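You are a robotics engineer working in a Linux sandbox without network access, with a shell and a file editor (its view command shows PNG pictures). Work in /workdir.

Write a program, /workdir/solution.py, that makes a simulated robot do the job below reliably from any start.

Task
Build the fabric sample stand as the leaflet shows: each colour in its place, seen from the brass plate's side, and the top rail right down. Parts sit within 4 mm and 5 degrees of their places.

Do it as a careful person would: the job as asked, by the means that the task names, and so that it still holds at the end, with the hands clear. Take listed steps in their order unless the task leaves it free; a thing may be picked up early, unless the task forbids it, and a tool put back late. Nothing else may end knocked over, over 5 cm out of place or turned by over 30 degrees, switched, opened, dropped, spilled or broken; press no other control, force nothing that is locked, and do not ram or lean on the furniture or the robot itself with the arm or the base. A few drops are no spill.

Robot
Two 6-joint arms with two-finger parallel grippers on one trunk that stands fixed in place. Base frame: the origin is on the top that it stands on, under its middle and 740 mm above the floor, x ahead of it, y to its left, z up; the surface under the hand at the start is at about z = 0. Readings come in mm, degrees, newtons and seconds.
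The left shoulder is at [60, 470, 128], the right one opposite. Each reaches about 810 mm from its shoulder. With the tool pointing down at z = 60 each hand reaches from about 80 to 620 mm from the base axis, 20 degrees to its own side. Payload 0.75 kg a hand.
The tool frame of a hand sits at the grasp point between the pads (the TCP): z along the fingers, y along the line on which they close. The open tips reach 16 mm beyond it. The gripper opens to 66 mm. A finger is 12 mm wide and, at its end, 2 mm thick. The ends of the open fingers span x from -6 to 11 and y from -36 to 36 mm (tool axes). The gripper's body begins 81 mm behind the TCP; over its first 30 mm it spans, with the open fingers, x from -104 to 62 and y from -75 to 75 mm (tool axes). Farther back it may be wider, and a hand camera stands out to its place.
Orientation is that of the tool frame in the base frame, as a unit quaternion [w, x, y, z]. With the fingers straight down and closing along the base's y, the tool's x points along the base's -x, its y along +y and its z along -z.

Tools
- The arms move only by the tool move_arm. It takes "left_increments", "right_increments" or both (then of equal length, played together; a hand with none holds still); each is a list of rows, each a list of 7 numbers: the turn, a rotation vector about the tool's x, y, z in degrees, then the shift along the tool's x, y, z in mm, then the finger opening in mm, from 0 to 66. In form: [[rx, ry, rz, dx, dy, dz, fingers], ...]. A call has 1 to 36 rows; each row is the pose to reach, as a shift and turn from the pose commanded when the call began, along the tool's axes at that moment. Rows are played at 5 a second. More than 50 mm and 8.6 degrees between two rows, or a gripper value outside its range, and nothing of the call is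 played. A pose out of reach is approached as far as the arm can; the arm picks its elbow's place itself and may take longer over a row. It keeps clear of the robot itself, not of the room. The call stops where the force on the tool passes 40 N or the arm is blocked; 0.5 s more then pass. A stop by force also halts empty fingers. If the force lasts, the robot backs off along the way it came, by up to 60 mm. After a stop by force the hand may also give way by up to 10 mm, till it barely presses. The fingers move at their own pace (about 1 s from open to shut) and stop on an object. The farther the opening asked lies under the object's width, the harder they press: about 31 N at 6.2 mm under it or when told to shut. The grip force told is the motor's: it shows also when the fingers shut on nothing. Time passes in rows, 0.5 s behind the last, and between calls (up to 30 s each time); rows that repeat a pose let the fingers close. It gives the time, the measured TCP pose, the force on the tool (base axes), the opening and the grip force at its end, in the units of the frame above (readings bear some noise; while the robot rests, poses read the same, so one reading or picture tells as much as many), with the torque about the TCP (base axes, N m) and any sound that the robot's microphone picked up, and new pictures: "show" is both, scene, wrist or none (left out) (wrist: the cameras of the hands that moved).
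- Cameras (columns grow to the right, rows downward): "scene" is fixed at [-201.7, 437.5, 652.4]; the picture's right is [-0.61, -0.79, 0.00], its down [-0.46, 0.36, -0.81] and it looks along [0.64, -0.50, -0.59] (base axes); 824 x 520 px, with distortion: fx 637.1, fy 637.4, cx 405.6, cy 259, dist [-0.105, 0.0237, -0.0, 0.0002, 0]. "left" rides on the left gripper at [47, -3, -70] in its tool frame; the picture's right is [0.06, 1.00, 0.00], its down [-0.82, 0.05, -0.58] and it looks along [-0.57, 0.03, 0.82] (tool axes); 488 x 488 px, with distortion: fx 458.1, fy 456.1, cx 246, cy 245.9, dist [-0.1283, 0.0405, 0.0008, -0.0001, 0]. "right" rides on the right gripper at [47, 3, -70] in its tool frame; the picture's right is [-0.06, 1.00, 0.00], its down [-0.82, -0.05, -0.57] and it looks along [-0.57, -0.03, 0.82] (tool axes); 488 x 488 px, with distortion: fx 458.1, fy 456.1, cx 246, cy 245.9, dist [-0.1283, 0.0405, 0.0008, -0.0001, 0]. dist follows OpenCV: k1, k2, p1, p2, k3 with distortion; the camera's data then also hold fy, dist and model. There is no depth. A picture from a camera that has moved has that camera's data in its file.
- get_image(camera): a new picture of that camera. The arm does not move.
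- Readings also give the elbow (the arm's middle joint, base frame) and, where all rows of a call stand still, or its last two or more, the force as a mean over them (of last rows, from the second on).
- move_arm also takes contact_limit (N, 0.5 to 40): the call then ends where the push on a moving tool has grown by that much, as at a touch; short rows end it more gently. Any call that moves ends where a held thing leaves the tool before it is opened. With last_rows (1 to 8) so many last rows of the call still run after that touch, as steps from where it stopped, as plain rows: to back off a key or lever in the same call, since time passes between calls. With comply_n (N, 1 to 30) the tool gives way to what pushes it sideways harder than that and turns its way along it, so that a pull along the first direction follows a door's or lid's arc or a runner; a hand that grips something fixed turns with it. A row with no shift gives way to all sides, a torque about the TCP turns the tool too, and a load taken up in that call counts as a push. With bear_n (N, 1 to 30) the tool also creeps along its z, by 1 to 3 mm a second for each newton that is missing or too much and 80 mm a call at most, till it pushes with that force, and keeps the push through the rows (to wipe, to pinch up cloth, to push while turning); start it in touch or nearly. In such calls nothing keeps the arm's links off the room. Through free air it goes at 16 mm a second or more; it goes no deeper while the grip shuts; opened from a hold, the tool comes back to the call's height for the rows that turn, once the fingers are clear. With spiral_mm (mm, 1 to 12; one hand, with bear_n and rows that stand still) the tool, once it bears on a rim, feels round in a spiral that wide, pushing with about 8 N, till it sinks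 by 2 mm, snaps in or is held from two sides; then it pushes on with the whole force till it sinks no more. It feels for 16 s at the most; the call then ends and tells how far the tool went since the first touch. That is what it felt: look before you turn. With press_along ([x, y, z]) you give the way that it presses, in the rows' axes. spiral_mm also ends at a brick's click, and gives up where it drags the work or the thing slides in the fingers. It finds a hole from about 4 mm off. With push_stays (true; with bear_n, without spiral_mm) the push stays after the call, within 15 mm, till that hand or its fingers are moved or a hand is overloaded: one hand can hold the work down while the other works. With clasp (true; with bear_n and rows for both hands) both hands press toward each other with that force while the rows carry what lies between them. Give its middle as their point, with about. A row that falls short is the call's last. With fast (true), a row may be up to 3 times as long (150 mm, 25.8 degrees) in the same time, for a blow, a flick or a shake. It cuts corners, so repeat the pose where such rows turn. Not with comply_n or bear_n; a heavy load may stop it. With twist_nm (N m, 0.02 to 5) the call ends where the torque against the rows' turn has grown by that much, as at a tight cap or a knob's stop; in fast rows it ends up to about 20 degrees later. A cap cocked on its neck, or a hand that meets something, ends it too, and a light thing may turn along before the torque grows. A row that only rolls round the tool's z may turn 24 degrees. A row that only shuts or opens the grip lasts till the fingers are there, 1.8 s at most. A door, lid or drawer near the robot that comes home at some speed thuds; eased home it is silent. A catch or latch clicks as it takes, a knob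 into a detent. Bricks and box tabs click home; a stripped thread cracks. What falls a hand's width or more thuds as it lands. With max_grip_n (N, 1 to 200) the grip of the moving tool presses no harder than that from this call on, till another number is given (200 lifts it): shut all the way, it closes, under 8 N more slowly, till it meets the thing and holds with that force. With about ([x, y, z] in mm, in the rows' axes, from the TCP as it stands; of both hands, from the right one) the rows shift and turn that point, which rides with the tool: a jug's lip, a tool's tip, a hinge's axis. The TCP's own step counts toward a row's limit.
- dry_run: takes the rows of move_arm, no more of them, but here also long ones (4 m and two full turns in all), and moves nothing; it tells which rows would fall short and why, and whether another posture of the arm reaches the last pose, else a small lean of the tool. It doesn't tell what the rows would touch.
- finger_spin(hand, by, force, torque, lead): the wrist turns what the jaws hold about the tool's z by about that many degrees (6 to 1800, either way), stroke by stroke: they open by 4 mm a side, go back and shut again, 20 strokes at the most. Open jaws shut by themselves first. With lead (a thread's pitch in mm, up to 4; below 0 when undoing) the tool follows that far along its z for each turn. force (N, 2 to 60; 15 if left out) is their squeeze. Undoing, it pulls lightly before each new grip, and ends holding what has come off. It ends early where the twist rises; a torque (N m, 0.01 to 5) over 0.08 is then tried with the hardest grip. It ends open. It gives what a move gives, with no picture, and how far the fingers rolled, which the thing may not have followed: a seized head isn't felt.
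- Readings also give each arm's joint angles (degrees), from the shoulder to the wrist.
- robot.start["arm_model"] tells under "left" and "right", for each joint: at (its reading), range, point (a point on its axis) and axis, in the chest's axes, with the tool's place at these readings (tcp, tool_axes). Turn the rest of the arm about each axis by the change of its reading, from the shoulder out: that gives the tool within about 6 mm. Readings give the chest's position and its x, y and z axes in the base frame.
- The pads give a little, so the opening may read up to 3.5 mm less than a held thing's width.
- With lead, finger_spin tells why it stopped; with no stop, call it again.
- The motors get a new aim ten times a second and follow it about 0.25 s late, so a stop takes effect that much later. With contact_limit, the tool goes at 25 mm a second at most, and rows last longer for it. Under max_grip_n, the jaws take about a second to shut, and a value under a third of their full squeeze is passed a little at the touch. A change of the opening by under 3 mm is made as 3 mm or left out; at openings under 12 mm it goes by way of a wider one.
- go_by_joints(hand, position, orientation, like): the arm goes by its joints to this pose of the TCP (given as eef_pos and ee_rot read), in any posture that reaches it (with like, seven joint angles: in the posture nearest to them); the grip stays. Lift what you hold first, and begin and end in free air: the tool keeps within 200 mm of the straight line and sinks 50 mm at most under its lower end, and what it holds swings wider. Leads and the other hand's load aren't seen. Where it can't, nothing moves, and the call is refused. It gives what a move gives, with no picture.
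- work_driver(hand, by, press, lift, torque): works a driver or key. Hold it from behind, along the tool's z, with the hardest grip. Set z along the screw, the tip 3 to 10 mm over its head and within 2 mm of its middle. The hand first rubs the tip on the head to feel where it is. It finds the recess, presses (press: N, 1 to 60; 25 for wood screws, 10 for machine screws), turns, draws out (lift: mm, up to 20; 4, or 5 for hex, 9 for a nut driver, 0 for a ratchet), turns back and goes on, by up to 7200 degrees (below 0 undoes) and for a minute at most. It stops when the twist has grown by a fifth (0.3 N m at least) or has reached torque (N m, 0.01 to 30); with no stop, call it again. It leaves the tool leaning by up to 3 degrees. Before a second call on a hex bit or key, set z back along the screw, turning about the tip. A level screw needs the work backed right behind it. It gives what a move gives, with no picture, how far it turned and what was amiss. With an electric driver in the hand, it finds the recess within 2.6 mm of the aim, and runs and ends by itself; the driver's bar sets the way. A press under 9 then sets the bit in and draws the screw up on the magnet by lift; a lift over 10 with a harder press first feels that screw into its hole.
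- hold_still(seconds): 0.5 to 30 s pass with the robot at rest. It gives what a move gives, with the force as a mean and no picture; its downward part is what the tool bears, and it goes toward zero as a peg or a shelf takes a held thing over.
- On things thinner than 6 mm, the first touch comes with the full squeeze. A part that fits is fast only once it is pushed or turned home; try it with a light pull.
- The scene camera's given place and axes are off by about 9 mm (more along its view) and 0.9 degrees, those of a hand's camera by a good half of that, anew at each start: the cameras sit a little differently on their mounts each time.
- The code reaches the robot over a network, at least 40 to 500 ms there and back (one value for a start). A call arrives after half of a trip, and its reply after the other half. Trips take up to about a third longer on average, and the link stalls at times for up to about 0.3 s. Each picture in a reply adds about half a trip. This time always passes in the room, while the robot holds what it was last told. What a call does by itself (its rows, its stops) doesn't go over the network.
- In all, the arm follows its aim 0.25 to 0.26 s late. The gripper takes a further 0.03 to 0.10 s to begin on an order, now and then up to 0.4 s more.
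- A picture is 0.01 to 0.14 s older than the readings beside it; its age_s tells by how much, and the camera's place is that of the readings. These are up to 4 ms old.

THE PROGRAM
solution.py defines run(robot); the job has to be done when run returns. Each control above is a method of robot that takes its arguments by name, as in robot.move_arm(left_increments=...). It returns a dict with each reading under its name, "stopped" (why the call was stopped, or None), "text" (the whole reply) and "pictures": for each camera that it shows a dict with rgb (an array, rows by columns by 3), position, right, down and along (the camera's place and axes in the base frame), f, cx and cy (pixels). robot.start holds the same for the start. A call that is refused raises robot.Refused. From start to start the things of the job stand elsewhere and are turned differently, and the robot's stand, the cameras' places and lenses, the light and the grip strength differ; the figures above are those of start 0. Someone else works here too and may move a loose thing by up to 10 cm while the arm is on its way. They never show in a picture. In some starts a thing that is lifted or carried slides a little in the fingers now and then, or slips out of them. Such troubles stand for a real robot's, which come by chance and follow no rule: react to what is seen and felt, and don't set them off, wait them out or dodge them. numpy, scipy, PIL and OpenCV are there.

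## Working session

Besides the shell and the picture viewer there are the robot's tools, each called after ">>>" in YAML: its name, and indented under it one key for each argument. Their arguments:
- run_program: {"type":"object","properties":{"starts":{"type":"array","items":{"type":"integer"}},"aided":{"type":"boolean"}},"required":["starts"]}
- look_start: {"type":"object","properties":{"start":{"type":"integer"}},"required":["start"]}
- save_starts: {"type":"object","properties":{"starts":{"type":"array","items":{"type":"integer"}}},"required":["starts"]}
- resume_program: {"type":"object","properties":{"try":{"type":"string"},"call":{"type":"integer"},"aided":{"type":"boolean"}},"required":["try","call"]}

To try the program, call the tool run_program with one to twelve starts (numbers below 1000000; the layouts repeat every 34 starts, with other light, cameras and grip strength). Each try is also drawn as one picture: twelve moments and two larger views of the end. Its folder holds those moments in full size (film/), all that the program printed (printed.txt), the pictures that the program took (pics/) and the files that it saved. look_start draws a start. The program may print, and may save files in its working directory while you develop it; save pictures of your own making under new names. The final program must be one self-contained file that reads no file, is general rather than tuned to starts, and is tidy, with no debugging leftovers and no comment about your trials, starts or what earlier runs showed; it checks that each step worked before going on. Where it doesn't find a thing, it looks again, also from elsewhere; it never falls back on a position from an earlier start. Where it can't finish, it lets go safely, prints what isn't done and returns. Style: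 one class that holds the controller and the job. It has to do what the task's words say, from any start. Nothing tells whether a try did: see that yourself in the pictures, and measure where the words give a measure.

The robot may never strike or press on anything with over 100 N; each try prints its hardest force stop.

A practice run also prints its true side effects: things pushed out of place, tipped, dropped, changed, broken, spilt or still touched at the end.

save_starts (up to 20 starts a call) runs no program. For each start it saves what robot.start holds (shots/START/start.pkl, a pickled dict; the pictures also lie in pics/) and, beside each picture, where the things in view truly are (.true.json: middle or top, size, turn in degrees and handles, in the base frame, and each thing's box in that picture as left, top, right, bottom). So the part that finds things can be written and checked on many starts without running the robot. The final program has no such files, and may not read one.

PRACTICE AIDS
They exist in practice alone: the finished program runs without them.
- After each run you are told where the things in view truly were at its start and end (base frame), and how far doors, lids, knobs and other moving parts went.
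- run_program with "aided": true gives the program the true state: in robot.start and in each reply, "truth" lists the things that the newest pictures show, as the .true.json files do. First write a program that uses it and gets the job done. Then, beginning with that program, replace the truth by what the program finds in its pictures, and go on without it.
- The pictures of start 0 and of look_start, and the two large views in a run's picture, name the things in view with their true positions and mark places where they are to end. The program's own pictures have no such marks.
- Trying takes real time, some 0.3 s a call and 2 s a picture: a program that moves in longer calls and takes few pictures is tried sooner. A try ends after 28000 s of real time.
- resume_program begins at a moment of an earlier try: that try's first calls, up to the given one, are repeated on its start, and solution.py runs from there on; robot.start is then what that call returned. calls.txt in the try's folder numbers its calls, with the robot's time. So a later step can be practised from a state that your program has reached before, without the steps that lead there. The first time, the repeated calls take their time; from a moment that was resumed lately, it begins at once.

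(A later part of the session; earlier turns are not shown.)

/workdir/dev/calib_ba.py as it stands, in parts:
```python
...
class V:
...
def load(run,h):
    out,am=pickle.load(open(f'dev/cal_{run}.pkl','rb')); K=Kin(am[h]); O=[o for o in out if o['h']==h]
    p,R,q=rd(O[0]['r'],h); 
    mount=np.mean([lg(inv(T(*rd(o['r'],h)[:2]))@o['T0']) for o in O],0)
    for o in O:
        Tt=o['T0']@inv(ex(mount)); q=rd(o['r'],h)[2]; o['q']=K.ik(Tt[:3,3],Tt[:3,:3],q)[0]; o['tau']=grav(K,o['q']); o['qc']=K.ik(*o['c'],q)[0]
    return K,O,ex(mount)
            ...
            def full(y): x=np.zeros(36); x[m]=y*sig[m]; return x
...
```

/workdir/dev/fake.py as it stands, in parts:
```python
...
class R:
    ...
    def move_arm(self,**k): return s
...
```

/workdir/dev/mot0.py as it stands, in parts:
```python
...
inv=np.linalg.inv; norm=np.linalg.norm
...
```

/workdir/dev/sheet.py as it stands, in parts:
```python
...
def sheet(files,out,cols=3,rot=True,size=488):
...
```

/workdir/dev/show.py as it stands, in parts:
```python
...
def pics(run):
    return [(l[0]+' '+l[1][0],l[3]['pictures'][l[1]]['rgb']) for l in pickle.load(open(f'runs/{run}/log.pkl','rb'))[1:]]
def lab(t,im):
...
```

View /workdir/dev/a.png

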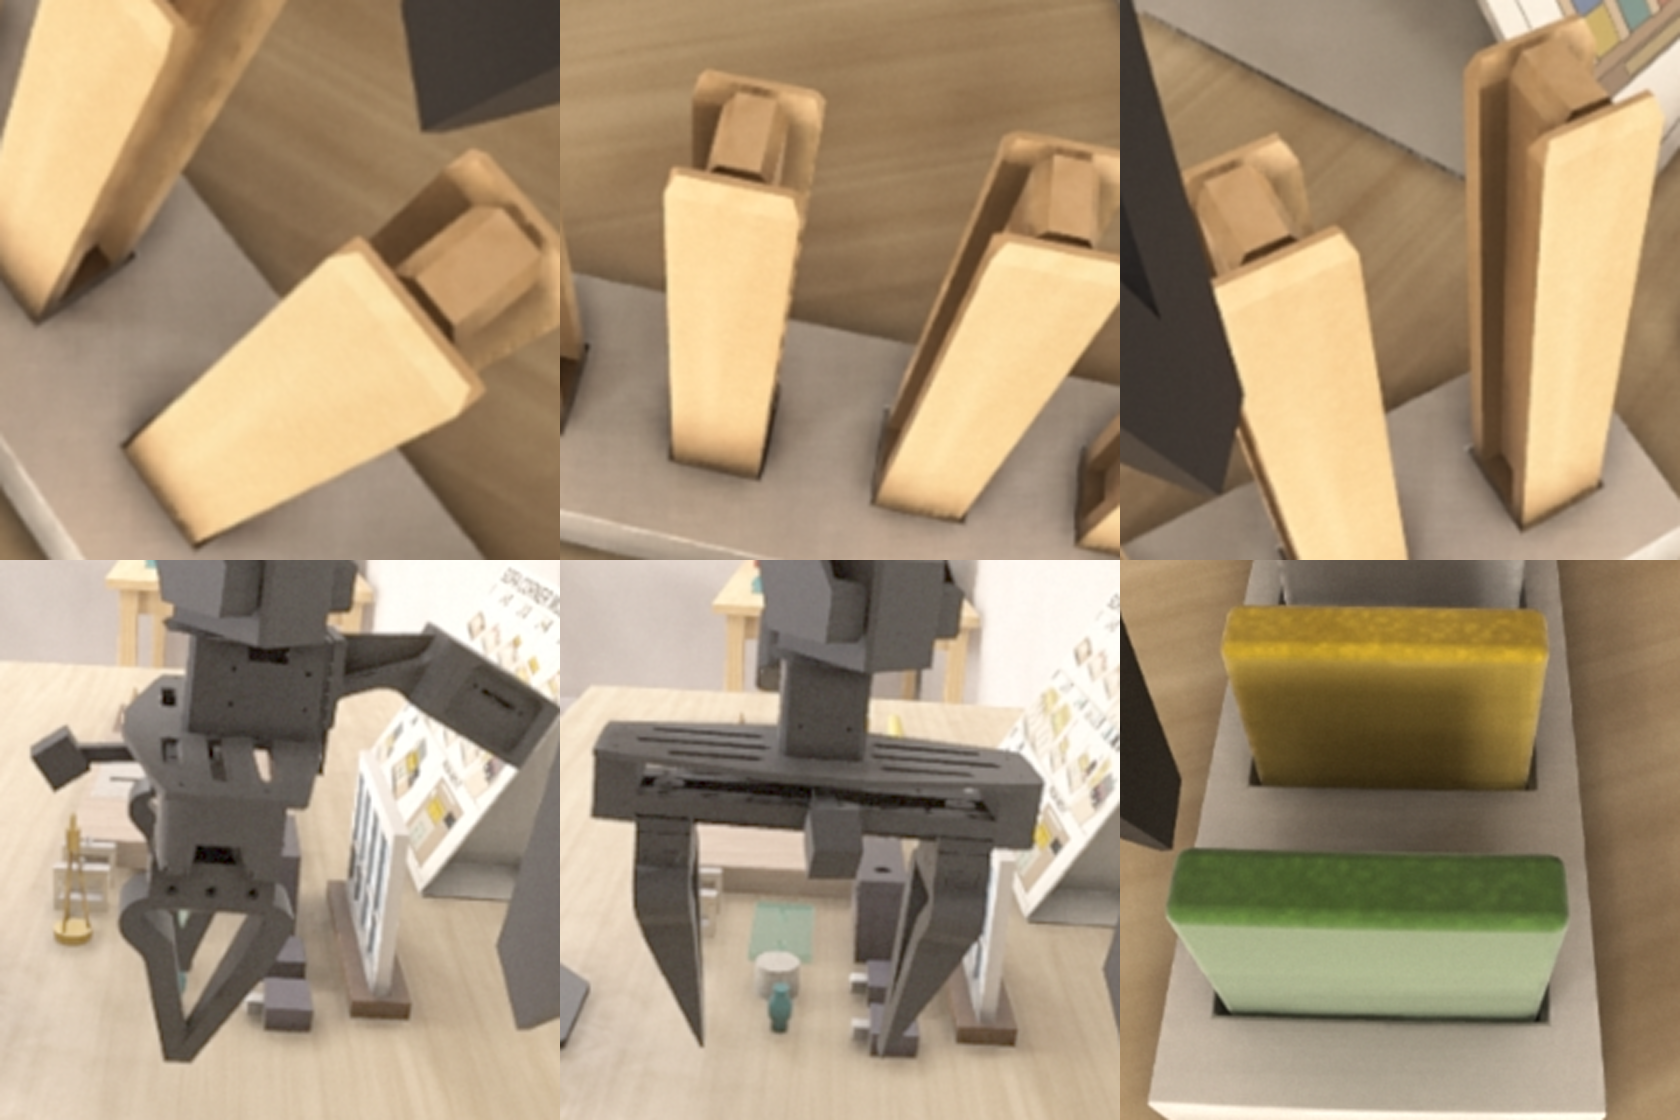

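```bash
mkdir -p /workdir/src; cd /workdir; cat > src/a_head.py <<'E'
"""Builds the fabric sample stand: five posts, two rows of tiles and the top rail.

Lengths are in mm and angles in degrees; a pose is a 4 x 4 matrix. The program keeps a model
of the scene as a tree of poses (arms, hand cameras, parts). A Kalman filter fits the edges of
that model to the hand cameras' pictures, which locates the parts and calibrates the arms.
"""
import itertools
import math
from types import SimpleNamespace

import cv2
import numpy as np
from numpy.linalg import inv, norm
from scipy.linalg import block_diag
from scipy.spatial import ConvexHull
from scipy.spatial.transform import Rotation

# The arms: shoulder place, link lengths, and the joint ranges that the program uses.
SIDE = {"left": 1, "right": -1}
OTHER = {"left": "right", "right": "left"}
SHOULDER = (60.0, 470.0, 128.0)
UPPER_ARM, FOREARM, HAND = (59.55, 300.0), 300.0, 199.7
REACH = 592.0
LOWEST = np.array([-170, -95, 15, -165, 8, -168])
HIGHEST = np.array([170, 65, 170, 165, 122, 168])

# The leaflet: the colours from left to right as seen from the brass plate, bottom row first.
ROWS = (("yellow", "teal", "red", "black"), ("blue", "white", "green", "pink"))
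PITCH = 68.0
RACK_PITCH = 48.0
BASE_TOP = 34.0
SOCKET_FLOOR = 12.0
POST_HEIGHT = 146.0
TILE_SIDE = 57.0

# Colours relative to the table's wood, as logarithms of red, green and blue.
TINT = {
    "dark wood": (-0.45, -0.62, -0.6), "grey": (-0.05, 0.03, 0.25), "light wood": (0.15, 0.1, 0.05),
}


def shift(x=0.0, y=0.0, z=0.0):
    pose = np.eye(4)
    pose[:3, 3] = x, y, z
    return pose


def turn(axis, degrees):
    """The pose turned about axis 0, 1 or 2."""
    c, s = math.cos(math.radians(degrees)), math.sin(math.radians(degrees))
    i, j = (axis + 1) % 3, (axis + 2) % 3
    pose = np.eye(4)
    pose[i, i], pose[i, j], pose[j, i], pose[j, j] = c, -s, s, c
    return pose


def frame(six):
    """The pose with this shift and rotation vector."""
    pose = shift(*six[:3])
    pose[:3, :3] = cv2.Rodrigues(np.radians(np.asarray(six[3:], float)))[0]
    return pose


def coords(pose):
    """The shift and rotation vector of a pose."""
    return np.r_[pose[:3, 3], Rotation.from_matrix(pose[:3, :3]).as_rotvec(degrees=True)]


def put(pose, points):
    return points @ pose[:3, :3].T + pose[:3, 3]


def unit(vectors):
    return vectors / np.maximum(norm(vectors, axis=-1, keepdims=True), 1e-9)


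def slope(function, at, step=1e-3):
    value = function(at)
    return np.stack([(function(at + d) - value) / step for d in np.eye(len(at)) * step], -1)


def links(hand, q):
    """The frames of the six joints, the last of them at the grasp point."""
    s = -SIDE[hand]
    waist = shift(*np.multiply(SHOULDER, (1, -s, 1))) @ turn(2, s * q[0])
    shoulder = waist @ turn(1, q[1])
    elbow = shoulder @ shift(UPPER_ARM[0], 0, UPPER_ARM[1]) @ turn(1, q[2])
    forearm = elbow @ shift(z=FOREARM) @ turn(2, s * q[3])
    wrist = forearm @ turn(1, q[4])
    return waist, shoulder, elbow, forearm, wrist, wrist @ shift(z=HAND) @ turn(2, s * q[5])


def forward(hand, q):
    return links(hand, q)[5]


def inverse(hand, pose, reach=REACH):
    """The joint angles for a tool pose, or None if it is out of range."""
    s = -SIDE[hand]
    wrist = pose[:3, 3] - HAND * pose[:3, 2] - np.multiply(SHOULDER, (1, -s, 1))
    far, upper = norm(wrist), math.hypot(*UPPER_ARM)
    if not 120 < far < reach:
        return None
    bend = math.degrees(math.atan2(*UPPER_ARM))
    heading = math.degrees(math.atan2(wrist[1], wrist[0]))
    q1 = math.degrees(math.atan2(math.hypot(*wrist[:2]), wrist[2])
                      - math.acos((upper ** 2 + far ** 2 - FOREARM ** 2) / (2 * upper * far))) - bend
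    q2 = 180 + bend - math.degrees(math.acos((upper ** 2 + FOREARM ** 2 - far ** 2) / (2 * upper * FOREARM)))
    r = (turn(2, heading) @ turn(1, q1 + q2))[:3, :3].T @ pose[:3, :3]
    q3, q5 = s * np.degrees(np.arctan2((r[1, 2], r[2, 1]), (r[0, 2], -r[2, 0])))
    q = np.array([s * heading, q1, q2, q3, math.degrees(math.acos(np.clip(r[2, 2], -1, 1))), q5])
    return q if (q > LOWEST).all() and (q < HIGHEST).all() else None


def slab(x, y, z):
    """The corners of a box; each argument is a range, a half width, or for z a single height."""
    spans = [v if np.ndim(v) else (-v, v) for v in (x, y)]
    return np.array(list(itertools.product(*spans, np.atleast_1d(z))), float)


def mirrored(corners, axis):
    return [corners, corners * np.where(np.arange(3) == axis, -1, 1)]


def solid(pieces, rounding=0.0, step=2.0):
    """A shape made of convex pieces: their planes, and samples along its outward edges."""
    planes, edges = [], []
    for corners in pieces:
        faces = np.unique(ConvexHull(corners).equations.round(5), axis=0)
        planes.append(faces)
        on = np.abs(corners @ faces[:, :3].T + faces[:, 3]) < 0.01
        for i, j in itertools.combinations(range(len(faces)), 2):
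            ends = corners[on[:, i] & on[:, j]]
            if len(ends) > 1:
                along = unit(np.cross(faces[i, :3], faces[j, :3]))
                a, b = ends[np.argsort(ends @ along)[[0, -1]]]
                count = max(1, round(norm(b - a) / step))
                edges += [(a + (b - a) * (k + 0.5) / count, along, faces[i, :3], faces[j, :3]) for k in range(count)]
    most = max(map(len, planes))
    planes = np.array([np.pad(p, ((0, most - len(p)), (0, 0)), "edge") for p in planes])
    points, along, one, two = np.swapaxes(edges, 0, 1)
    cos = (one * two).sum(1, keepdims=True)
    bare = np.ones(len(points), bool)
    for a, b in ((one, two), (two, one)):
        bare &= clearance(planes, points + 0.2 * a - 0.3 * unit(b - cos * a)) > 0
    planes[..., 3] -= rounding
    corners = np.vstack(pieces)
    return SimpleNamespace(planes=planes, points=points[bare], along=along[bare], step=step, rounding=rounding,
                           faces=np.stack([one, two], 1)[bare], sharp=cos[bare, 0] < 0.5,
                           low=corners.min(0) - rounding, high=corners.max(0) + rounding)


def clearance(planes, points):
    """About how far each point lies outside a shape; below zero inside it."""
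    return (planes[..., :3] @ points.T + planes[..., 3:]).max(1).min(0)


def shadowed(planes, points, eye, slack):
    """Whether the shape, grown by slack, lies between each point and the eye."""
    near = planes[..., :3] @ points.T + planes[..., 3:] - slack
    drop = near - (planes[..., :3] @ eye + planes[..., 3] - slack)[..., None]
    cross = near / np.where(np.abs(drop) < 1e-9, 1e-9, drop)
    enter = np.where(drop > -1e-9, cross, 0).max(1).clip(0)
    leave = np.where(drop > -1e-9, 1, cross).min(1).clip(None, 1)
    return (enter < leave).any(0)


def project(view, points):
    """The pixels of points that are given in the camera's frame."""
    k1, k2, p1, p2 = view.dist[:4]
    depth = np.maximum(points[..., 2], 1)
    x, y = points[..., 0] / depth, points[..., 1] / depth
    r = np.minimum(x * x + y * y, 1.5)
    gain = 1 + k1 * r + k2 * r * r
    return np.stack([x * gain + 2 * p1 * x * y + p2 * (r + 2 * x * x),
                     y * gain + 2 * p2 * x * y + p1 * (r + 2 * y * y)], -1) * view.focus + view.centre


def pick(image, pixels, *layer):
    """The image's values at these pixels; outside of it, those of its border."""
    rows, columns = image.shape[len(layer):][:2]
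    index = (pixels + 0.5).astype(int)
    return image[(*layer, index[..., 1].clip(0, rows - 1), index[..., 0].clip(0, columns - 1))]


def shades(logs):
    """Brightness and two weighted colour differences from logarithms of red, green and blue."""
    return np.asarray(logs, np.float32) @ np.float32([[1 / 3, 3, 0], [1 / 3, -3, 2], [1 / 3, 0, -2]])


def make_shapes():
    """The parts stand on z = 0 with their row along y; the hand's pieces are in tool axes."""
    walls = [-170, *np.add.outer(PITCH * np.arange(-2, 3), (-10.4, 10.4)).ravel(), 170]
    base = mirrored(slab((11.4, 50), 170, (0, BASE_TOP)), 0)
    base += [slab(11.4, span, (0, BASE_TOP)) for span in np.reshape(walls, (-1, 2))]
    flange = np.vstack([slab((7, 11), 10, (20, POST_HEIGHT - 4)), slab((8.5, 10), 8.8, POST_HEIGHT)])
    web = np.vstack([slab(7, 5, (20, POST_HEIGHT - 6)), slab(7, 3, POST_HEIGHT)])
    foot = np.vstack([slab(11, 10, (2, 20)), slab(10, 9, 0)])
    finger = np.vstack([slab((-4, 6), (0, 2), 16), slab((-26, 26), (0, 19), (-42, -62))])
    palm = [slab((-24, 24), 76, (-100, -62)), slab(24, 20, (-200, -100)), slab((24, 58), 11, (-88, -60)),
            slab((-106, -24), 26, (-135, -80))]
    return {
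        "base": solid(base),
        "post": solid([*mirrored(flange, 0), web, foot]),
        "tile": solid([slab(4, TILE_SIDE / 2 - 2, (2, TILE_SIDE - 2))], rounding=2),
        "rail": solid([slab(17, 153, (0, 20))]),
        "post rack": solid([slab(30, 120, (0, 28))]),
        "tile rack": solid([slab(95, 39, (0, 20))]),
        "finger": solid([finger], step=5),
        "palm": solid(palm, step=10),
    }
E
cat > src/b_model.py <<'E'


class StandBuilder:
    """The controller and the job."""

    def __init__(self, robot):
        self.robot = robot
        self.random = np.random.default_rng(0)
        self.shapes = make_shapes()
        self.nodes, self.arms = {}, {}
        self.state, self.spread = np.zeros(0), np.zeros((0, 0))
        for hand in SIDE:
            self.arms[hand] = SimpleNamespace(q=None, aim=None, gap=66.0, opening=66.0, load=None)
            self.attach(hand + " arm", None, None, (1, 1, 1, 2.5, 2, 3.5))
            self.attach(hand, hand + " arm", np.eye(4), np.zeros(6), "palm")
        self.read(robot.start)
        for hand in SIDE:
            picture = robot.start["pictures"][hand]
            eye = shift(*picture["position"])
            eye[:3, :3] = Rotation.from_matrix(np.c_[picture["right"], picture["down"], picture["along"]]).as_matrix()
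            self.attach(hand + " eye", hand, inv(self.pose(hand)) @ eye, (5, 5, 7, 0.5, 0.5, 0.5))

    # ------------------------------------------------------------------ the model of the scene

    def attach(self, name, parent, local, sigma, kind=None):
        """Puts a thing into the model, or anew: at a pose in its parent's frame, this uncertain."""
        if name not in self.nodes:
            self.nodes[name] = SimpleNamespace(slot=slice(len(self.state), len(self.state) + 6), kind=kind)
            self.state, self.spread = np.r_[self.state, np.zeros(6)], block_diag(self.spread, np.zeros((6, 6)))
        node = self.nodes[name]
        node.parent, node.local = parent, local
        self.state[node.slot] = self.spread[node.slot] = self.spread[:, node.slot] = 0
        self.spread[node.slot, node.slot] = np.diag(np.square(sigma))

    def pose(self, name):
        """The estimated pose of a thing in the base frame."""
        if name is None:
            return np.eye(4)
        node = self.nodes[name]
        if node.local is None:
            hand = name.split()[0]
            return forward(hand, self.arms[hand].q + self.state[node.slot])
        return self.pose(node.parent) @ node.local @ frame(self.state[node.slot])

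    def twists(self, name):
        """How each entry of the state moves a thing: velocity at the origin, and spin."""
        if name is None:
            return np.zeros((6, len(self.state)))
        node = self.nodes[name]
        result = self.twists(node.parent)
        if node.local is None:
            hand = name.split()[0]
            joints = np.array(links(hand, self.arms[hand].q + self.state[node.slot]))
            axes = np.where(np.array([1, 0, 0, 1, 0, 1])[:, None], -SIDE[hand] * joints[:, :3, 2], joints[:, :3, 1])
            spins = np.radians(axes)
            result[:, node.slot] = np.c_[np.cross(joints[:, :3, 3], spins), spins].T
        else:
            pose = self.pose(name)
            axes, spins = pose[:3, :3].T, np.radians(pose[:3, :3].T)
            result[:, node.slot] = np.block([[axes, 0 * axes], [np.cross(pose[:3, 3], spins), spins]]).T
        return result

    def hand_bodies(self, hand, pose, opening):
        finger = self.shapes["finger"]
        sides = [np.diag([1, side, 1, 1]) @ shift(y=opening / 2) for side in (1, -1)]
        return [(self.shapes["palm"], pose)] + [(finger, pose @ side) for side in sides]

    def parts(self):
        return [name for name, node in self.nodes.items() if node.kind not in (None, "palm")]

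    def shape(self, name):
        return self.shapes[self.nodes[name].kind]

    def read(self, reply):
        """Takes in a reply. The tool's reading sharpens the coarser joint readings."""
        for hand, arm in self.arms.items():
            back = shift(*reply[hand + "_eef_pos"])
            back[:3, :3] = Rotation.from_quat(np.roll(reply[hand + "_ee_rot"], -1)).as_matrix()
            back = inv(back)

            def misfit(q):
                return coords(back @ forward(hand, q)) * (0.4, 0.4, 0.4, 1, 1, 1)

            q = np.delete(reply[hand + "_joint angles"], 2)
            rates = slope(misfit, q)
            arm.q = q - np.linalg.solve(rates.T @ rates + np.eye(6), rates.T @ misfit(q))
            arm.opening = reply[hand + "_opening"]
            self.attach(hand, hand + " arm", np.eye(4), (0.3, 0.3, 0.3, 0.07, 0.07, 0.07))
        return reply
E
cat > src/c_vision.py <<'E'

    # ------------------------------------------------------------------ seeing

    def view(self, hand):
        """A new picture of a hand's camera, with its edges sorted by direction."""
        picture = self.read(self.robot.get_image(camera=hand))["pictures"][hand]
        smooth = cv2.GaussianBlur(picture["rgb"].astype(np.float32), (0, 0), 0.6)
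        image = shades(np.log(smooth + 25))
        soft = cv2.GaussianBlur(image, (0, 0), 1.0)
        dx, dy = cv2.Sobel(soft, -1, 1, 0) / 8, cv2.Sobel(soft, -1, 0, 1) / 8
        tensor = (dx * dx - dy * dy).sum(-1) + 2j * (dx * dy).sum(-1)
        gradient = np.sqrt(tensor) * 4000
        edges = cv2.Canny(np.int16(gradient.real), np.int16(gradient.imag), 45, 90, L2gradient=True) > 0
        gaps = [cv2.distanceTransform(np.uint8(~edges | (np.cos(np.angle(tensor) - k * np.pi / 4) < 0.75)),
                                      cv2.DIST_L2, 3) for k in range(8)]
        return SimpleNamespace(eye=hand + " eye", image=image, colours=cv2.GaussianBlur(image, (0, 0), 1.5),
                               gaps=np.pad(gaps, ((0, 0), (0, 0), (0, 0))), dist=picture["dist"],
                               size=np.array(image.shape[1::-1]), focus=np.array([picture["f"], picture["fy"]]),
                               centre=np.array([picture["cx"], picture["cy"]]))

    def visible(self, view, points, margin=4):
        """Which points lie in the picture with nothing of the model in front of them."""
        eye = self.pose(view.eye)
        inside = put(inv(eye), points)
        pixels = project(view, inside)
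        clear = (inside[:, 2] > 30) & (pixels > margin).all(1) & (pixels < view.size - 1 - margin).all(1)
        bodies = [(self.shape(name), self.pose(name), -0.4) for name in self.parts()]
        for hand, arm in self.arms.items():
            palm, *fingers = self.hand_bodies(hand, self.pose(hand), arm.opening)
            bodies += [(*body, 1.5) for body in fingers + [palm] * (view.eye != hand + " eye")]
        for shape, pose, slack in bodies:
            back = inv(pose)
            clear[clear] = ~shadowed(shape.planes, put(back, points[clear]), put(back, eye[:3, 3]), slack)
        return clear

    def outline(self, view, names):
        """Samples on the visible edges of these things, some pixels apart."""
        eye, rows = self.pose(view.eye), []
        for owner, name in enumerate(names):
            shape, pose = self.shape(name), self.pose(name)
            sight = put(inv(pose), eye[:3, 3]) - shape.points
            facing = np.einsum("nfk,nk->nf", shape.faces, unit(sight))
            rim = (facing.max(1) > 0) & (facing.min(1) <= 0)
            crease = (facing.min(1) > 0.25) & shape.sharp & (shape.rounding == 0)
            across = np.cross(shape.along, unit(sight))
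            spacing = shape.step * norm(across, axis=1) * view.focus[0] / norm(sight, axis=1)
            across = unit(across) * np.sign((across * shape.faces.sum(1)).sum(1, keepdims=True))
            keep = (rim | crease) & (np.diff(np.floor(np.cumsum(spacing) / 7), prepend=0) > 0)
            points = shape.points + shape.rounding * across
            rows.append(np.c_[points, shape.along, put(pose, points), rim, np.full(len(rim), owner)][keep])
        rows = np.vstack(rows)
        rows = rows[self.visible(view, rows[:, 6:9])]
        return SimpleNamespace(names=names, local=rows[:, :3], along=rows[:, 3:6], rim=rows[:, 9] > 0,
                               owner=rows[:, 10].astype(int))

    def linearise(self, view, samples):
        """The samples' pixels and normals, and how the state moves them along those normals."""
        back = inv(self.pose(view.eye))
        poses = np.array([self.pose(name) for name in samples.names])[samples.owner]
        points = np.einsum("nij,nj->ni", poses[:, :3, :3], samples.local) + poses[:, :3, 3]
        pixels = project(view, put(back, points))
        flow = np.stack([project(view, put(back, points + d)) - pixels for d in np.eye(3) * 0.01], -1) / 0.01
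        normals = unit(np.einsum("nij,njk,nk->ni", flow, poses[:, :3, :3], samples.along))[:, ::-1] * (1, -1)
        push = np.einsum("ni,nij->nj", normals, flow)
        wrench = np.c_[push, np.cross(points, push)]
        rates, own = np.zeros((len(points), len(self.state))), self.twists(view.eye)
        for owner, name in enumerate(samples.names):
            rates[samples.owner == owner] = wrench[samples.owner == owner] @ (self.twists(name) - own)
        return points, pixels, normals, rates

    def snap(self, view, samples):
        """Brings the model near to the picture's edges by a random search within its uncertainty."""
        points, _, normals, rates = self.linearise(view, samples)
        doubt = math.sqrt(np.percentile(((rates @ self.spread) * rates).sum(1), 80))
        if doubt < 2.5:
            return
        moves = self.twists(samples.names[0]) - self.twists(view.eye)
        values, vectors = np.linalg.eigh(moves @ self.spread @ moves.T)
        values = np.maximum(values, 1e-12)
        modes = (vectors * np.sqrt(values)).T
        some = slice(None, None, len(points) // 150 + 1)
        back = inv(self.pose(view.eye))
        flows = (modes[:, None, :3] + np.cross(modes[:, None, 3:], points[some])) @ back[:3, :3].T
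        points = put(back, points[some])
        layers = np.round(np.arctan2(normals[some, 1], normals[some, 0]) * 8 / np.pi).astype(int) % 8
        tries = self.random.normal(0, 1.2, (4000, 6))
        for cap in np.geomspace(np.clip(doubt / 2, 4, 12), 2.5, 6):
            gaps = pick(view.gaps, project(view, points + np.tensordot(tries, flows, 1)), layers)
            cost = np.minimum(gaps / cap, 1).mean(1) + 0.004 * (tries ** 2).sum(1)
            best = tries[np.argsort(cost)[:40]]
            a, b, c = best[self.random.integers(40, size=(3, 800))]
            tries = np.vstack([best, a + (b - c) * self.random.uniform(0.1, 0.6, (800, 1))])
        self.state = self.state + self.spread @ moves.T @ (vectors / np.sqrt(values)) @ best[0]

    def edges_near(self, view, pixels, normals, reach):
        """The sharp edge nearest to each sample along its normal: its pixel, and whether there is one."""
        steps = np.arange(-reach - 4, reach + 4.1, 0.5)
        lines = pixels[:, None] + steps[:, None] * normals[:, None]
        sideways = normals[:, None, ::-1] * (1, -1)
        profile = np.mean([cv2.remap(view.image, np.float32(lines + k * sideways), None, cv2.INTER_LINEAR,
                                     borderMode=cv2.BORDER_REPLICATE) for k in (-3, -1.5, 0, 1.5, 3)], 0)
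        narrow, wide = profile[:, 8:-4] - profile[:, 4:-8], profile[:, 12:] - profile[:, :-12]
        strength = ((narrow - wide / 3) * unit(narrow)).sum(-1)
        before, here, after = strength[:, :-2], strength[:, 1:-1], strength[:, 2:]
        offsets = steps[7:-7] + 0.25 * (before - after) / np.minimum(before - 2 * here + after, -1e-6)
        merit = np.where((here > before) & (here >= after) & (here > 0.018),
                         np.sqrt(here.clip(0)) * np.exp(-(steps[7:-7] / reach) ** 2), 0)
        choice = np.arange(len(pixels)), merit.argmax(1)
        found = merit[choice] > 0
        return pixels + (offsets[choice] * found)[:, None] * normals, found

    def fit(self, view, names, least=0.5):
        """Updates the model from a picture of these things; tells for each the share of its outline found.

        The update is dropped if less than the least share of all their outlines is found.
        """
        prior, shares = self.state.copy(), dict.fromkeys(names, 0.0)
        samples = self.outline(view, names)
        if len(samples.owner) < 12:
            return shares
        self.snap(view, samples)
        samples = self.outline(view, names)
        if len(samples.owner) < 12:
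            self.state = prior
            return shares
        for reach in (6, 4, 3, 2):
            _, pixels, normals, rates = self.linearise(view, samples)
            targets, found = self.edges_near(view, pixels, normals, reach)
            start, gaps = self.state, ((targets - pixels) * normals).sum(1)
            for _ in range(3):
                misses = gaps - rates @ (self.state - start)
                weighted = rates.T * (found / (1 + (2.5 * misses / reach) ** 2) ** 2)
                gain = np.linalg.solve(np.eye(len(prior)) + self.spread @ weighted @ rates, self.spread)
                self.state = prior + gain @ (weighted @ (gaps + rates @ (start - prior)))
        good = found & (np.abs(gaps - rates @ (self.state - start)) < 1.0)
        if good[samples.rim].sum() < least * samples.rim.sum():
            self.state = prior
            return shares
        self.spread = (gain + gain.T) / 2
        for owner, name in enumerate(names):
            mine = samples.rim & (samples.owner == owner)
            shares[name] = good[mine].sum() / max(mine.sum(), 8)
        return shares

    def sweep(self, view, kind, tint, rest, around, radius, yaws):
        """The likeliest poses of a thing that lies on the table, by the colour step along its outline."""
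        shape, eye = self.shapes[kind], self.pose(view.eye)
        corners = put(rest, slab(*np.c_[shape.low, shape.high]))
        low, high = corners.min(0), corners.max(0)
        counts = np.clip((high - low)[1::-1] / 22, 4, 9).astype(int)
        rim, out = [], []
        for axis, side in itertools.product((0, 1), (0, 1)):
            for share in (np.arange(counts[axis]) + 0.5) / counts[axis]:
                rim.append(np.r_[low[:2] + (high - low)[:2] * np.roll((side, share), axis), high[2]])
                out.append(np.eye(3)[axis] * (2 * side - 1))
        step = shades(TINT[tint])
        weights = np.float32([0.5, 1, 1]) / norm(step * (0.5, 1, 1))
        grid = np.mgrid[-radius:radius + 1:5, -radius:radius + 1:5, 0:1].reshape(3, -1).T + np.r_[around[:2], 0]
        grid = grid[self.visible(view, grid, -60)].astype(np.float32)
        back, found = inv(eye).astype(np.float32), []
        for yaw in yaws:
            spin = turn(2, yaw).astype(np.float32)
            points, normals = grid[:, None] + put(spin, np.float32(rim)), put(spin, np.float32(out))
            outside = points + 5 * normals
            outside[..., 2] *= ((eye[:3, 3] - points) * normals).sum(-1) < 0
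            inner, outer = (project(view, put(back, p)) for p in (points - 4 * normals, outside))
            miss = (pick(view.colours, inner) - pick(view.colours, outer) - step) * weights
            seen = (outer > 0).all(-1) & (outer < view.size).all(-1)
            score = (np.exp(-2 * (miss ** 2).sum(-1)) * seen).mean(1)
            found += [(score[i], shift(*grid[i]) @ turn(2, yaw) @ rest) for i in np.argsort(-score)[:3]]
        best = []
        for score, pose in sorted(found, key=lambda entry: -entry[0]):
            if all(np.abs(coords(inv(pose) @ other)).max() > 14 for _, other in best):
                best.append((score, pose))
        return best[:3]
E
cat > dev/off.py <<'E'
import sys,pickle,time,glob,json
sys.path.insert(0,'dev'); from logsheet import grid as sheet
src=''.join(open(f).read() for f in sorted(glob.glob('src/[a-z]_*.py')))
exec(compile(src,'core','exec'),globals()); open('dev/core_cat.py','w').write(src)
np.set_printoptions(suppress=True,linewidth=200,precision=2)
class Fake:
    def __init__(s,start): s.start=start; s.next=None
    def get_image(s,camera): return s.next
def draw(b,view,names,rgb,scale=1,text=''):
    im=cv2.resize(rgb[:,:,::-1],None,fx=scale,fy=scale,interpolation=cv2.INTER_CUBIC)
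    s=b.outline(view,names)
    if len(s.owner):
        _,px,n,_=b.linearise(view,s); t,f=b.edges_near(view,px,n,2); g=f&(norm(t-px,axis=1)<1)
        for p,k,r in zip(px,g,s.rim): cv2.circle(im,tuple(int(v) for v in ((p+.5)*scale-.5)*16),18,((0,255,0) if r else (255,255,0)) if k else ((0,0,255) if r else (255,0,255)),-1,cv2.LINE_AA,4)
    im=im[::-1,::-1].copy(); cv2.putText(im,text,(5,22),0,0.7,(0,0,255),2); return im
def wire(b,view,bodies,rgb,scale=2,gamma=0.6):
    im=cv2.resize((255*(rgb[:,:,::-1]/255.)**gamma).astype(np.uint8),None,fx=scale,fy=scale,interpolation=cv2.INTER_CUBIC)
    for sh,pose in bodies:
        P=np.vstack([sh.points+sh.along*k*sh.step/4 for k in(-2,-1,0,1)]); P=put(inv(b.pose(view.eye))@pose,P); P=P[P[:,2]>5]
        for p in project(view,P): cv2.circle(im,tuple(int(v) for v in ((p+.5)*scale-.5)*16),10,(0,255,0),-1,cv2.LINE_AA,4)
    return im[::-1,::-1].copy()
E
cat > dev/t1.py <<'E'
exec(open('dev/off.py').read())
ims=[]
for s in(0,7,13,19,26,32):
    L=pickle.load(open(f'runs/011_start{s}/log.pkl','rb')); R=Fake(L[0][1]); b=StandBuilder(R)
    for tag,h,q,r in L[1:13]:
        if tag[:4]!='base': continue
        R.next=r; t=time.time(); v=b.view(h); t1=time.time()
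        if 'base' not in b.nodes:
            c=b.sweep(v,'base','dark wood',np.eye(4),(320,-50),150,range(-30,31,3)); print(s,[(round(float(a),2),coords(p)[[0,1,5]]) for a,p in c],time.time()-t1)
            b.attach('base',None,c[0][1],(25,25,0.3,0.05,0.05,5),'base')
        t2=time.time(); sh=b.fit(v,['base']); 
        ims.append(draw(b,v,['base'],r['pictures'][h]['rgb'],text=f"{s} {sh['base']:.2f}"))
    print(coords(b.pose('base')),b.state[b.nodes['left arm'].slot],b.state[b.nodes['right arm'].slot],'t %.2f %.2f'%(t1-t,time.time()-t2))
sheet(ims,'dev/a.png',6,300)
E
python3 dev/t1.py
```

```text
Traceback (most recent call last):
  File "/workdir/dev/t1.py", line 7, in <module>
    R.next=r; t=time.time(); v=b.view(h); t1=time.time()
                               ~~~~~~^^^
  File "core", line 306, in view
  File "core", line 288, in read
KeyError: 'left_eef_pos'
```

```bash
cd /workdir; python3 - <<'E'
exec(open('dev/off.py').read())
np.set_printoptions(precision=5)
L=pickle.load(open(f'runs/011_start7/log.pkl','rb'))
r=L[1][3]; print({k:v for k,v in r.items() if k not in('pictures','truth')}); print({k:v for k,v in r['pictures']['left'].items() if k!='rgb'})
np.set_printoptions(precision=2)
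for s in (7,13):
  L=pickle.load(open(f'runs/011_start{s}/log.pkl','rb'))
  for tag,h,q,r in L[1:13:2]:
    p=r['pictures'][h]; e=shift(*p['position']); e[:3,:3]=Rotation.from_matrix(np.c_[p['right'],p['down'],p['along']]).as_matrix()
    print(h,coords(inv(forward(h,q[h]))@e))
print(L[0][1]['text'][:1500])
E
```

```text
{'stopped': None, 'text': 'taken', 'taken': ''}
{'position': array([177.2, 385.7, 373.5]), 'right': array([ 0.9381,  0.3462, -0.0082]), 'down': array([ 0.329 , -0.8835,  0.3334]), 'along': array([ 0.1082, -0.3155, -0.9428]), 'f': 458.1, 'cx': 246.0, 'cy': 245.9, 'fy': 456.1, 'dist': array([-0.1283,  0.0405,  0.0008, -0.0001,  0.    ]), 'model': 'radial', 'age_s': 0.139}
left [ 47.13  -2.37 -70.67 -27.99 -26.58  83.57]
left [ 46.9   -2.76 -70.32 -28.02 -26.52  83.59]
left [ 46.95  -2.89 -70.4  -28.05 -26.59  83.57]
right [ 46.45   3.67 -70.17 -26.92 -28.41  90.25]
right [ 46.96   3.96 -70.2  -26.78 -28.45  90.28]
right [ 47.07   3.76 -70.41 -26.77 -28.44  90.22]
left [ 46.65  -3.02 -70.65 -28.1  -26.5   83.56]
left [ 47.34  -3.31 -70.44 -28.1  -26.51  83.56]
left [ 46.73  -3.56 -70.41 -28.07 -26.44  83.58]
right [ 46.18   1.82 -70.65 -26.9  -28.5   90.18]
right [ 45.83   2.96 -70.61 -26.85 -28.54  90.24]
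right [ 45.8    3.12 -70.16 -26.84 -28.47  90.19]
t: 0.0
left_eef_pos: [365.8, 387.5, 296.0]
left_ee_rot: [-0.003, 0.0, 1.0, 0.001]
left_ft_force: [0.2, 0.0, 1.5]
left_ft_torque: [0.02, 0.05, -0.02]
left_opening: 66.1
left_grip_force: 0.1
left_joint angles: [15.1, -6.5, 0.0, 84.4, 0.0, 102.6, 15.0]
left_elbow: [84.1, 463.2, 433.0]
right_eef_pos: [396.1, -469.4, 204.4]
right_ee_rot: [-0.005, -0.002, 1.0, -0.001]
right_ft_force: [-0.2, 0.5, -0.4]
right_ft_torque: [0.02, 0.01, 0.02]
right_opening: 66.1
right_grip_force: 0.0
right_joint angles: [0.1, -3.8, 0.0, 99.0, -0.1, 85.5, -0.2]
right_elbow: [99.1, -470.1, 431.0]
chest position: [0.1, 0.2, 128.0]
chest axes: [[1.0, 0.0, 0.0], [0.0, 1.0, 0.0], [0.0, 0.0, 1.0]]
```

```bash
cd /workdir; python3 - <<'E'
import re
s=open('src/b_model.py').read()
i=s.index('    def read(self, reply):')
s=s[:i]+'''    def read(self, reply):
        """Takes in a reply. The readings of the tool and its camera sharpen the joint angles."""
        for hand, arm in self.arms.items():
            tool = shift(*reply[hand + "_eef_pos"])
            tool[:3, :3] = Rotation.from_quat(np.roll(reply[hand + "_ee_rot"], -1)).as_matrix()
            weights = np.array([0.4, 0.4, 0.4, 1, 1, 1])
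            if hand in reply.get("pictures", {}) and hand + " eye" in self.nodes:
                tool = camera_pose(reply["pictures"][hand]) @ inv(self.nodes[hand + " eye"].local)
                weights = np.array([0.4, 0.4, 0.4, 4, 4, 4])

            def misfit(q):
                return coords(inv(tool) @ forward(hand, q)) * weights

            q = np.delete(reply[hand + "_joint angles"], 2)
            rates = slope(misfit, q)
            arm.q = q - np.linalg.solve(rates.T @ rates + np.eye(6), rates.T @ misfit(q))
            arm.opening = reply[hand + "_opening"]
            self.attach(hand, hand + " arm", np.eye(4), (0.3, 0.3, 0.3, 0.07, 0.07, 0.07))
        return reply
'''
s=s.replace('''            picture = robot.start["pictures"][hand]
            eye = shift(*picture["position"])
            eye[:3, :3] = Rotation.from_matrix(np.c_[picture["right"], picture["down"], picture["along"]]).as_matrix()
            self.attach(hand + " eye", hand, inv(self.pose(hand)) @ eye, (5, 5, 7, 0.5, 0.5, 0.5))
''','''            mount = inv(self.pose(hand)) @ camera_pose(robot.start["pictures"][hand])
            self.attach(hand + " eye", hand, mount, (5, 5, 7, 0.5, 0.5, 0.5))
''')
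open('src/b_model.py','w').write(s)
s=open('src/a_head.py').read()
s=s.replace('''def project(view, points):''','''def camera_pose(picture):
    pose = shift(*picture["position"])
    pose[:3, :3] = Rotation.from_matrix(np.c_[picture["right"], picture["down"], picture["along"]]).as_matrix()
    return pose


def project(view, points):''')
open('src/a_head.py','w').write(s)
s=open('src/c_vision.py').read()
s=s.replace('''        picture = self.read(self.robot.get_image(camera=hand))["pictures"][hand]
''','''        still = {hand + "_increments": [[0, 0, 0, 0, 0, 0, self.arms[hand].gap]]}
        picture = self.read(self.robot.move_arm(**still, show="wrist"))["pictures"][hand]
''').replace("np.pad(gaps, ((0, 0), (0, 0), (0, 0)))","np.array(gaps)")
open('src/c_vision.py','w').write(s)
s=open('dev/off.py').read()
s=s.replace("    def get_image(s,camera): return s.next\n",'''    def move_arm(s,**kw): return s.next
    def set(s,q,r,gap={}):
        s.next=dict(r)
        for h in SIDE:
            m=forward(h,q[h]); s.next.update({h+'_eef_pos':m[:3,3],h+'_ee_rot':np.roll(Rotation.from_matrix(m[:3,:3]).as_quat(),1),h+'_joint angles':np.insert(q[h],2,0),h+'_opening':gap.get(h,66)})
''')
open('dev/off.py','w').write(s)
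E
sed -i 's/R.next=r;/R.set(q,r);/' dev/t1.py; python3 dev/t1.py
```

```text
0 [(0.53, array([330., -90.,  -3.])), (0.34, array([ 465., -180.,  -12.])), (0.34, array([345., -90., -12.]))] 0.6551339626312256
[ 340.14 -104.77   -0.08    0.01    0.      0.19] [-0.42  0.18 -0.5   2.11 -0.1   3.47] [ 1.43  0.63 -0.53 -2.7   0.23 -2.28] t 0.05 0.03
7 [(0.62, array([345., -45.,   3.])), (0.37, array([360., -45.,  -3.])), (0.32, array([325., -45.,  -6.]))] 0.6486554145812988
[343.72 -49.73  -0.07   0.01   0.     0.98] [-0.11  0.43 -0.52 -0.44  0.02 -2.12] [ 0.39  0.22 -0.61  0.57 -0.44  1.66] t 0.05 0.03
13 [(0.6, array([335., -15.,   3.])), (0.39, array([320., -10.,  -3.])), (0.36, array([315., -15.,  12.]))] 0.6630034446716309
[334.74  -0.72  -0.06  -0.01   0.01   1.08] [ 0.6   0.76 -0.13 -1.39  0.55 -1.58] [ 0.58  0.67 -0.2  -1.01  0.77  0.5 ] t 0.05 0.03
19 [(0.5, array([345., -40.,  -3.])), (0.48, array([350., -20.,  -3.])), (0.29, array([360., -40.,   9.]))] 0.6412303447723389
[340.35 -53.18  -0.09   0.01   0.01  -0.51] [-0.42  0.24 -0.69  2.64 -0.82  0.4 ] [ 0.69  0.54 -0.61 -1.15  0.59 -0.39] t 0.05 0.03
26 [(0.54, array([265., -15.,  -3.])), (0.4, array([ 405., -115.,   -9.])), (0.39, array([ 400., -155.,   -6.]))] 0.661839485168457
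[284.36   3.12   0.    -0.     0.01  -0.32] [ 0.82  0.21  0.4  -3.07  0.65  2.56] [ 0.68  0.39 -0.18 -0.34 -1.18  2.77] t 0.05 0.03
32 [(0.53, array([270., -25.,  -3.])), (0.43, array([270., -55.,   0.])), (0.32, array([255., -25.,  -9.]))] 0.6663341522216797
[282.16   1.2   -0.     0.01   0.02   1.34] [ 0.08  0.6   0.56 -1.7   2.07  3.96] [ 2.12  0.89 -0.06 -3.29 -1.78  1.44] t 0.05 0.03
```

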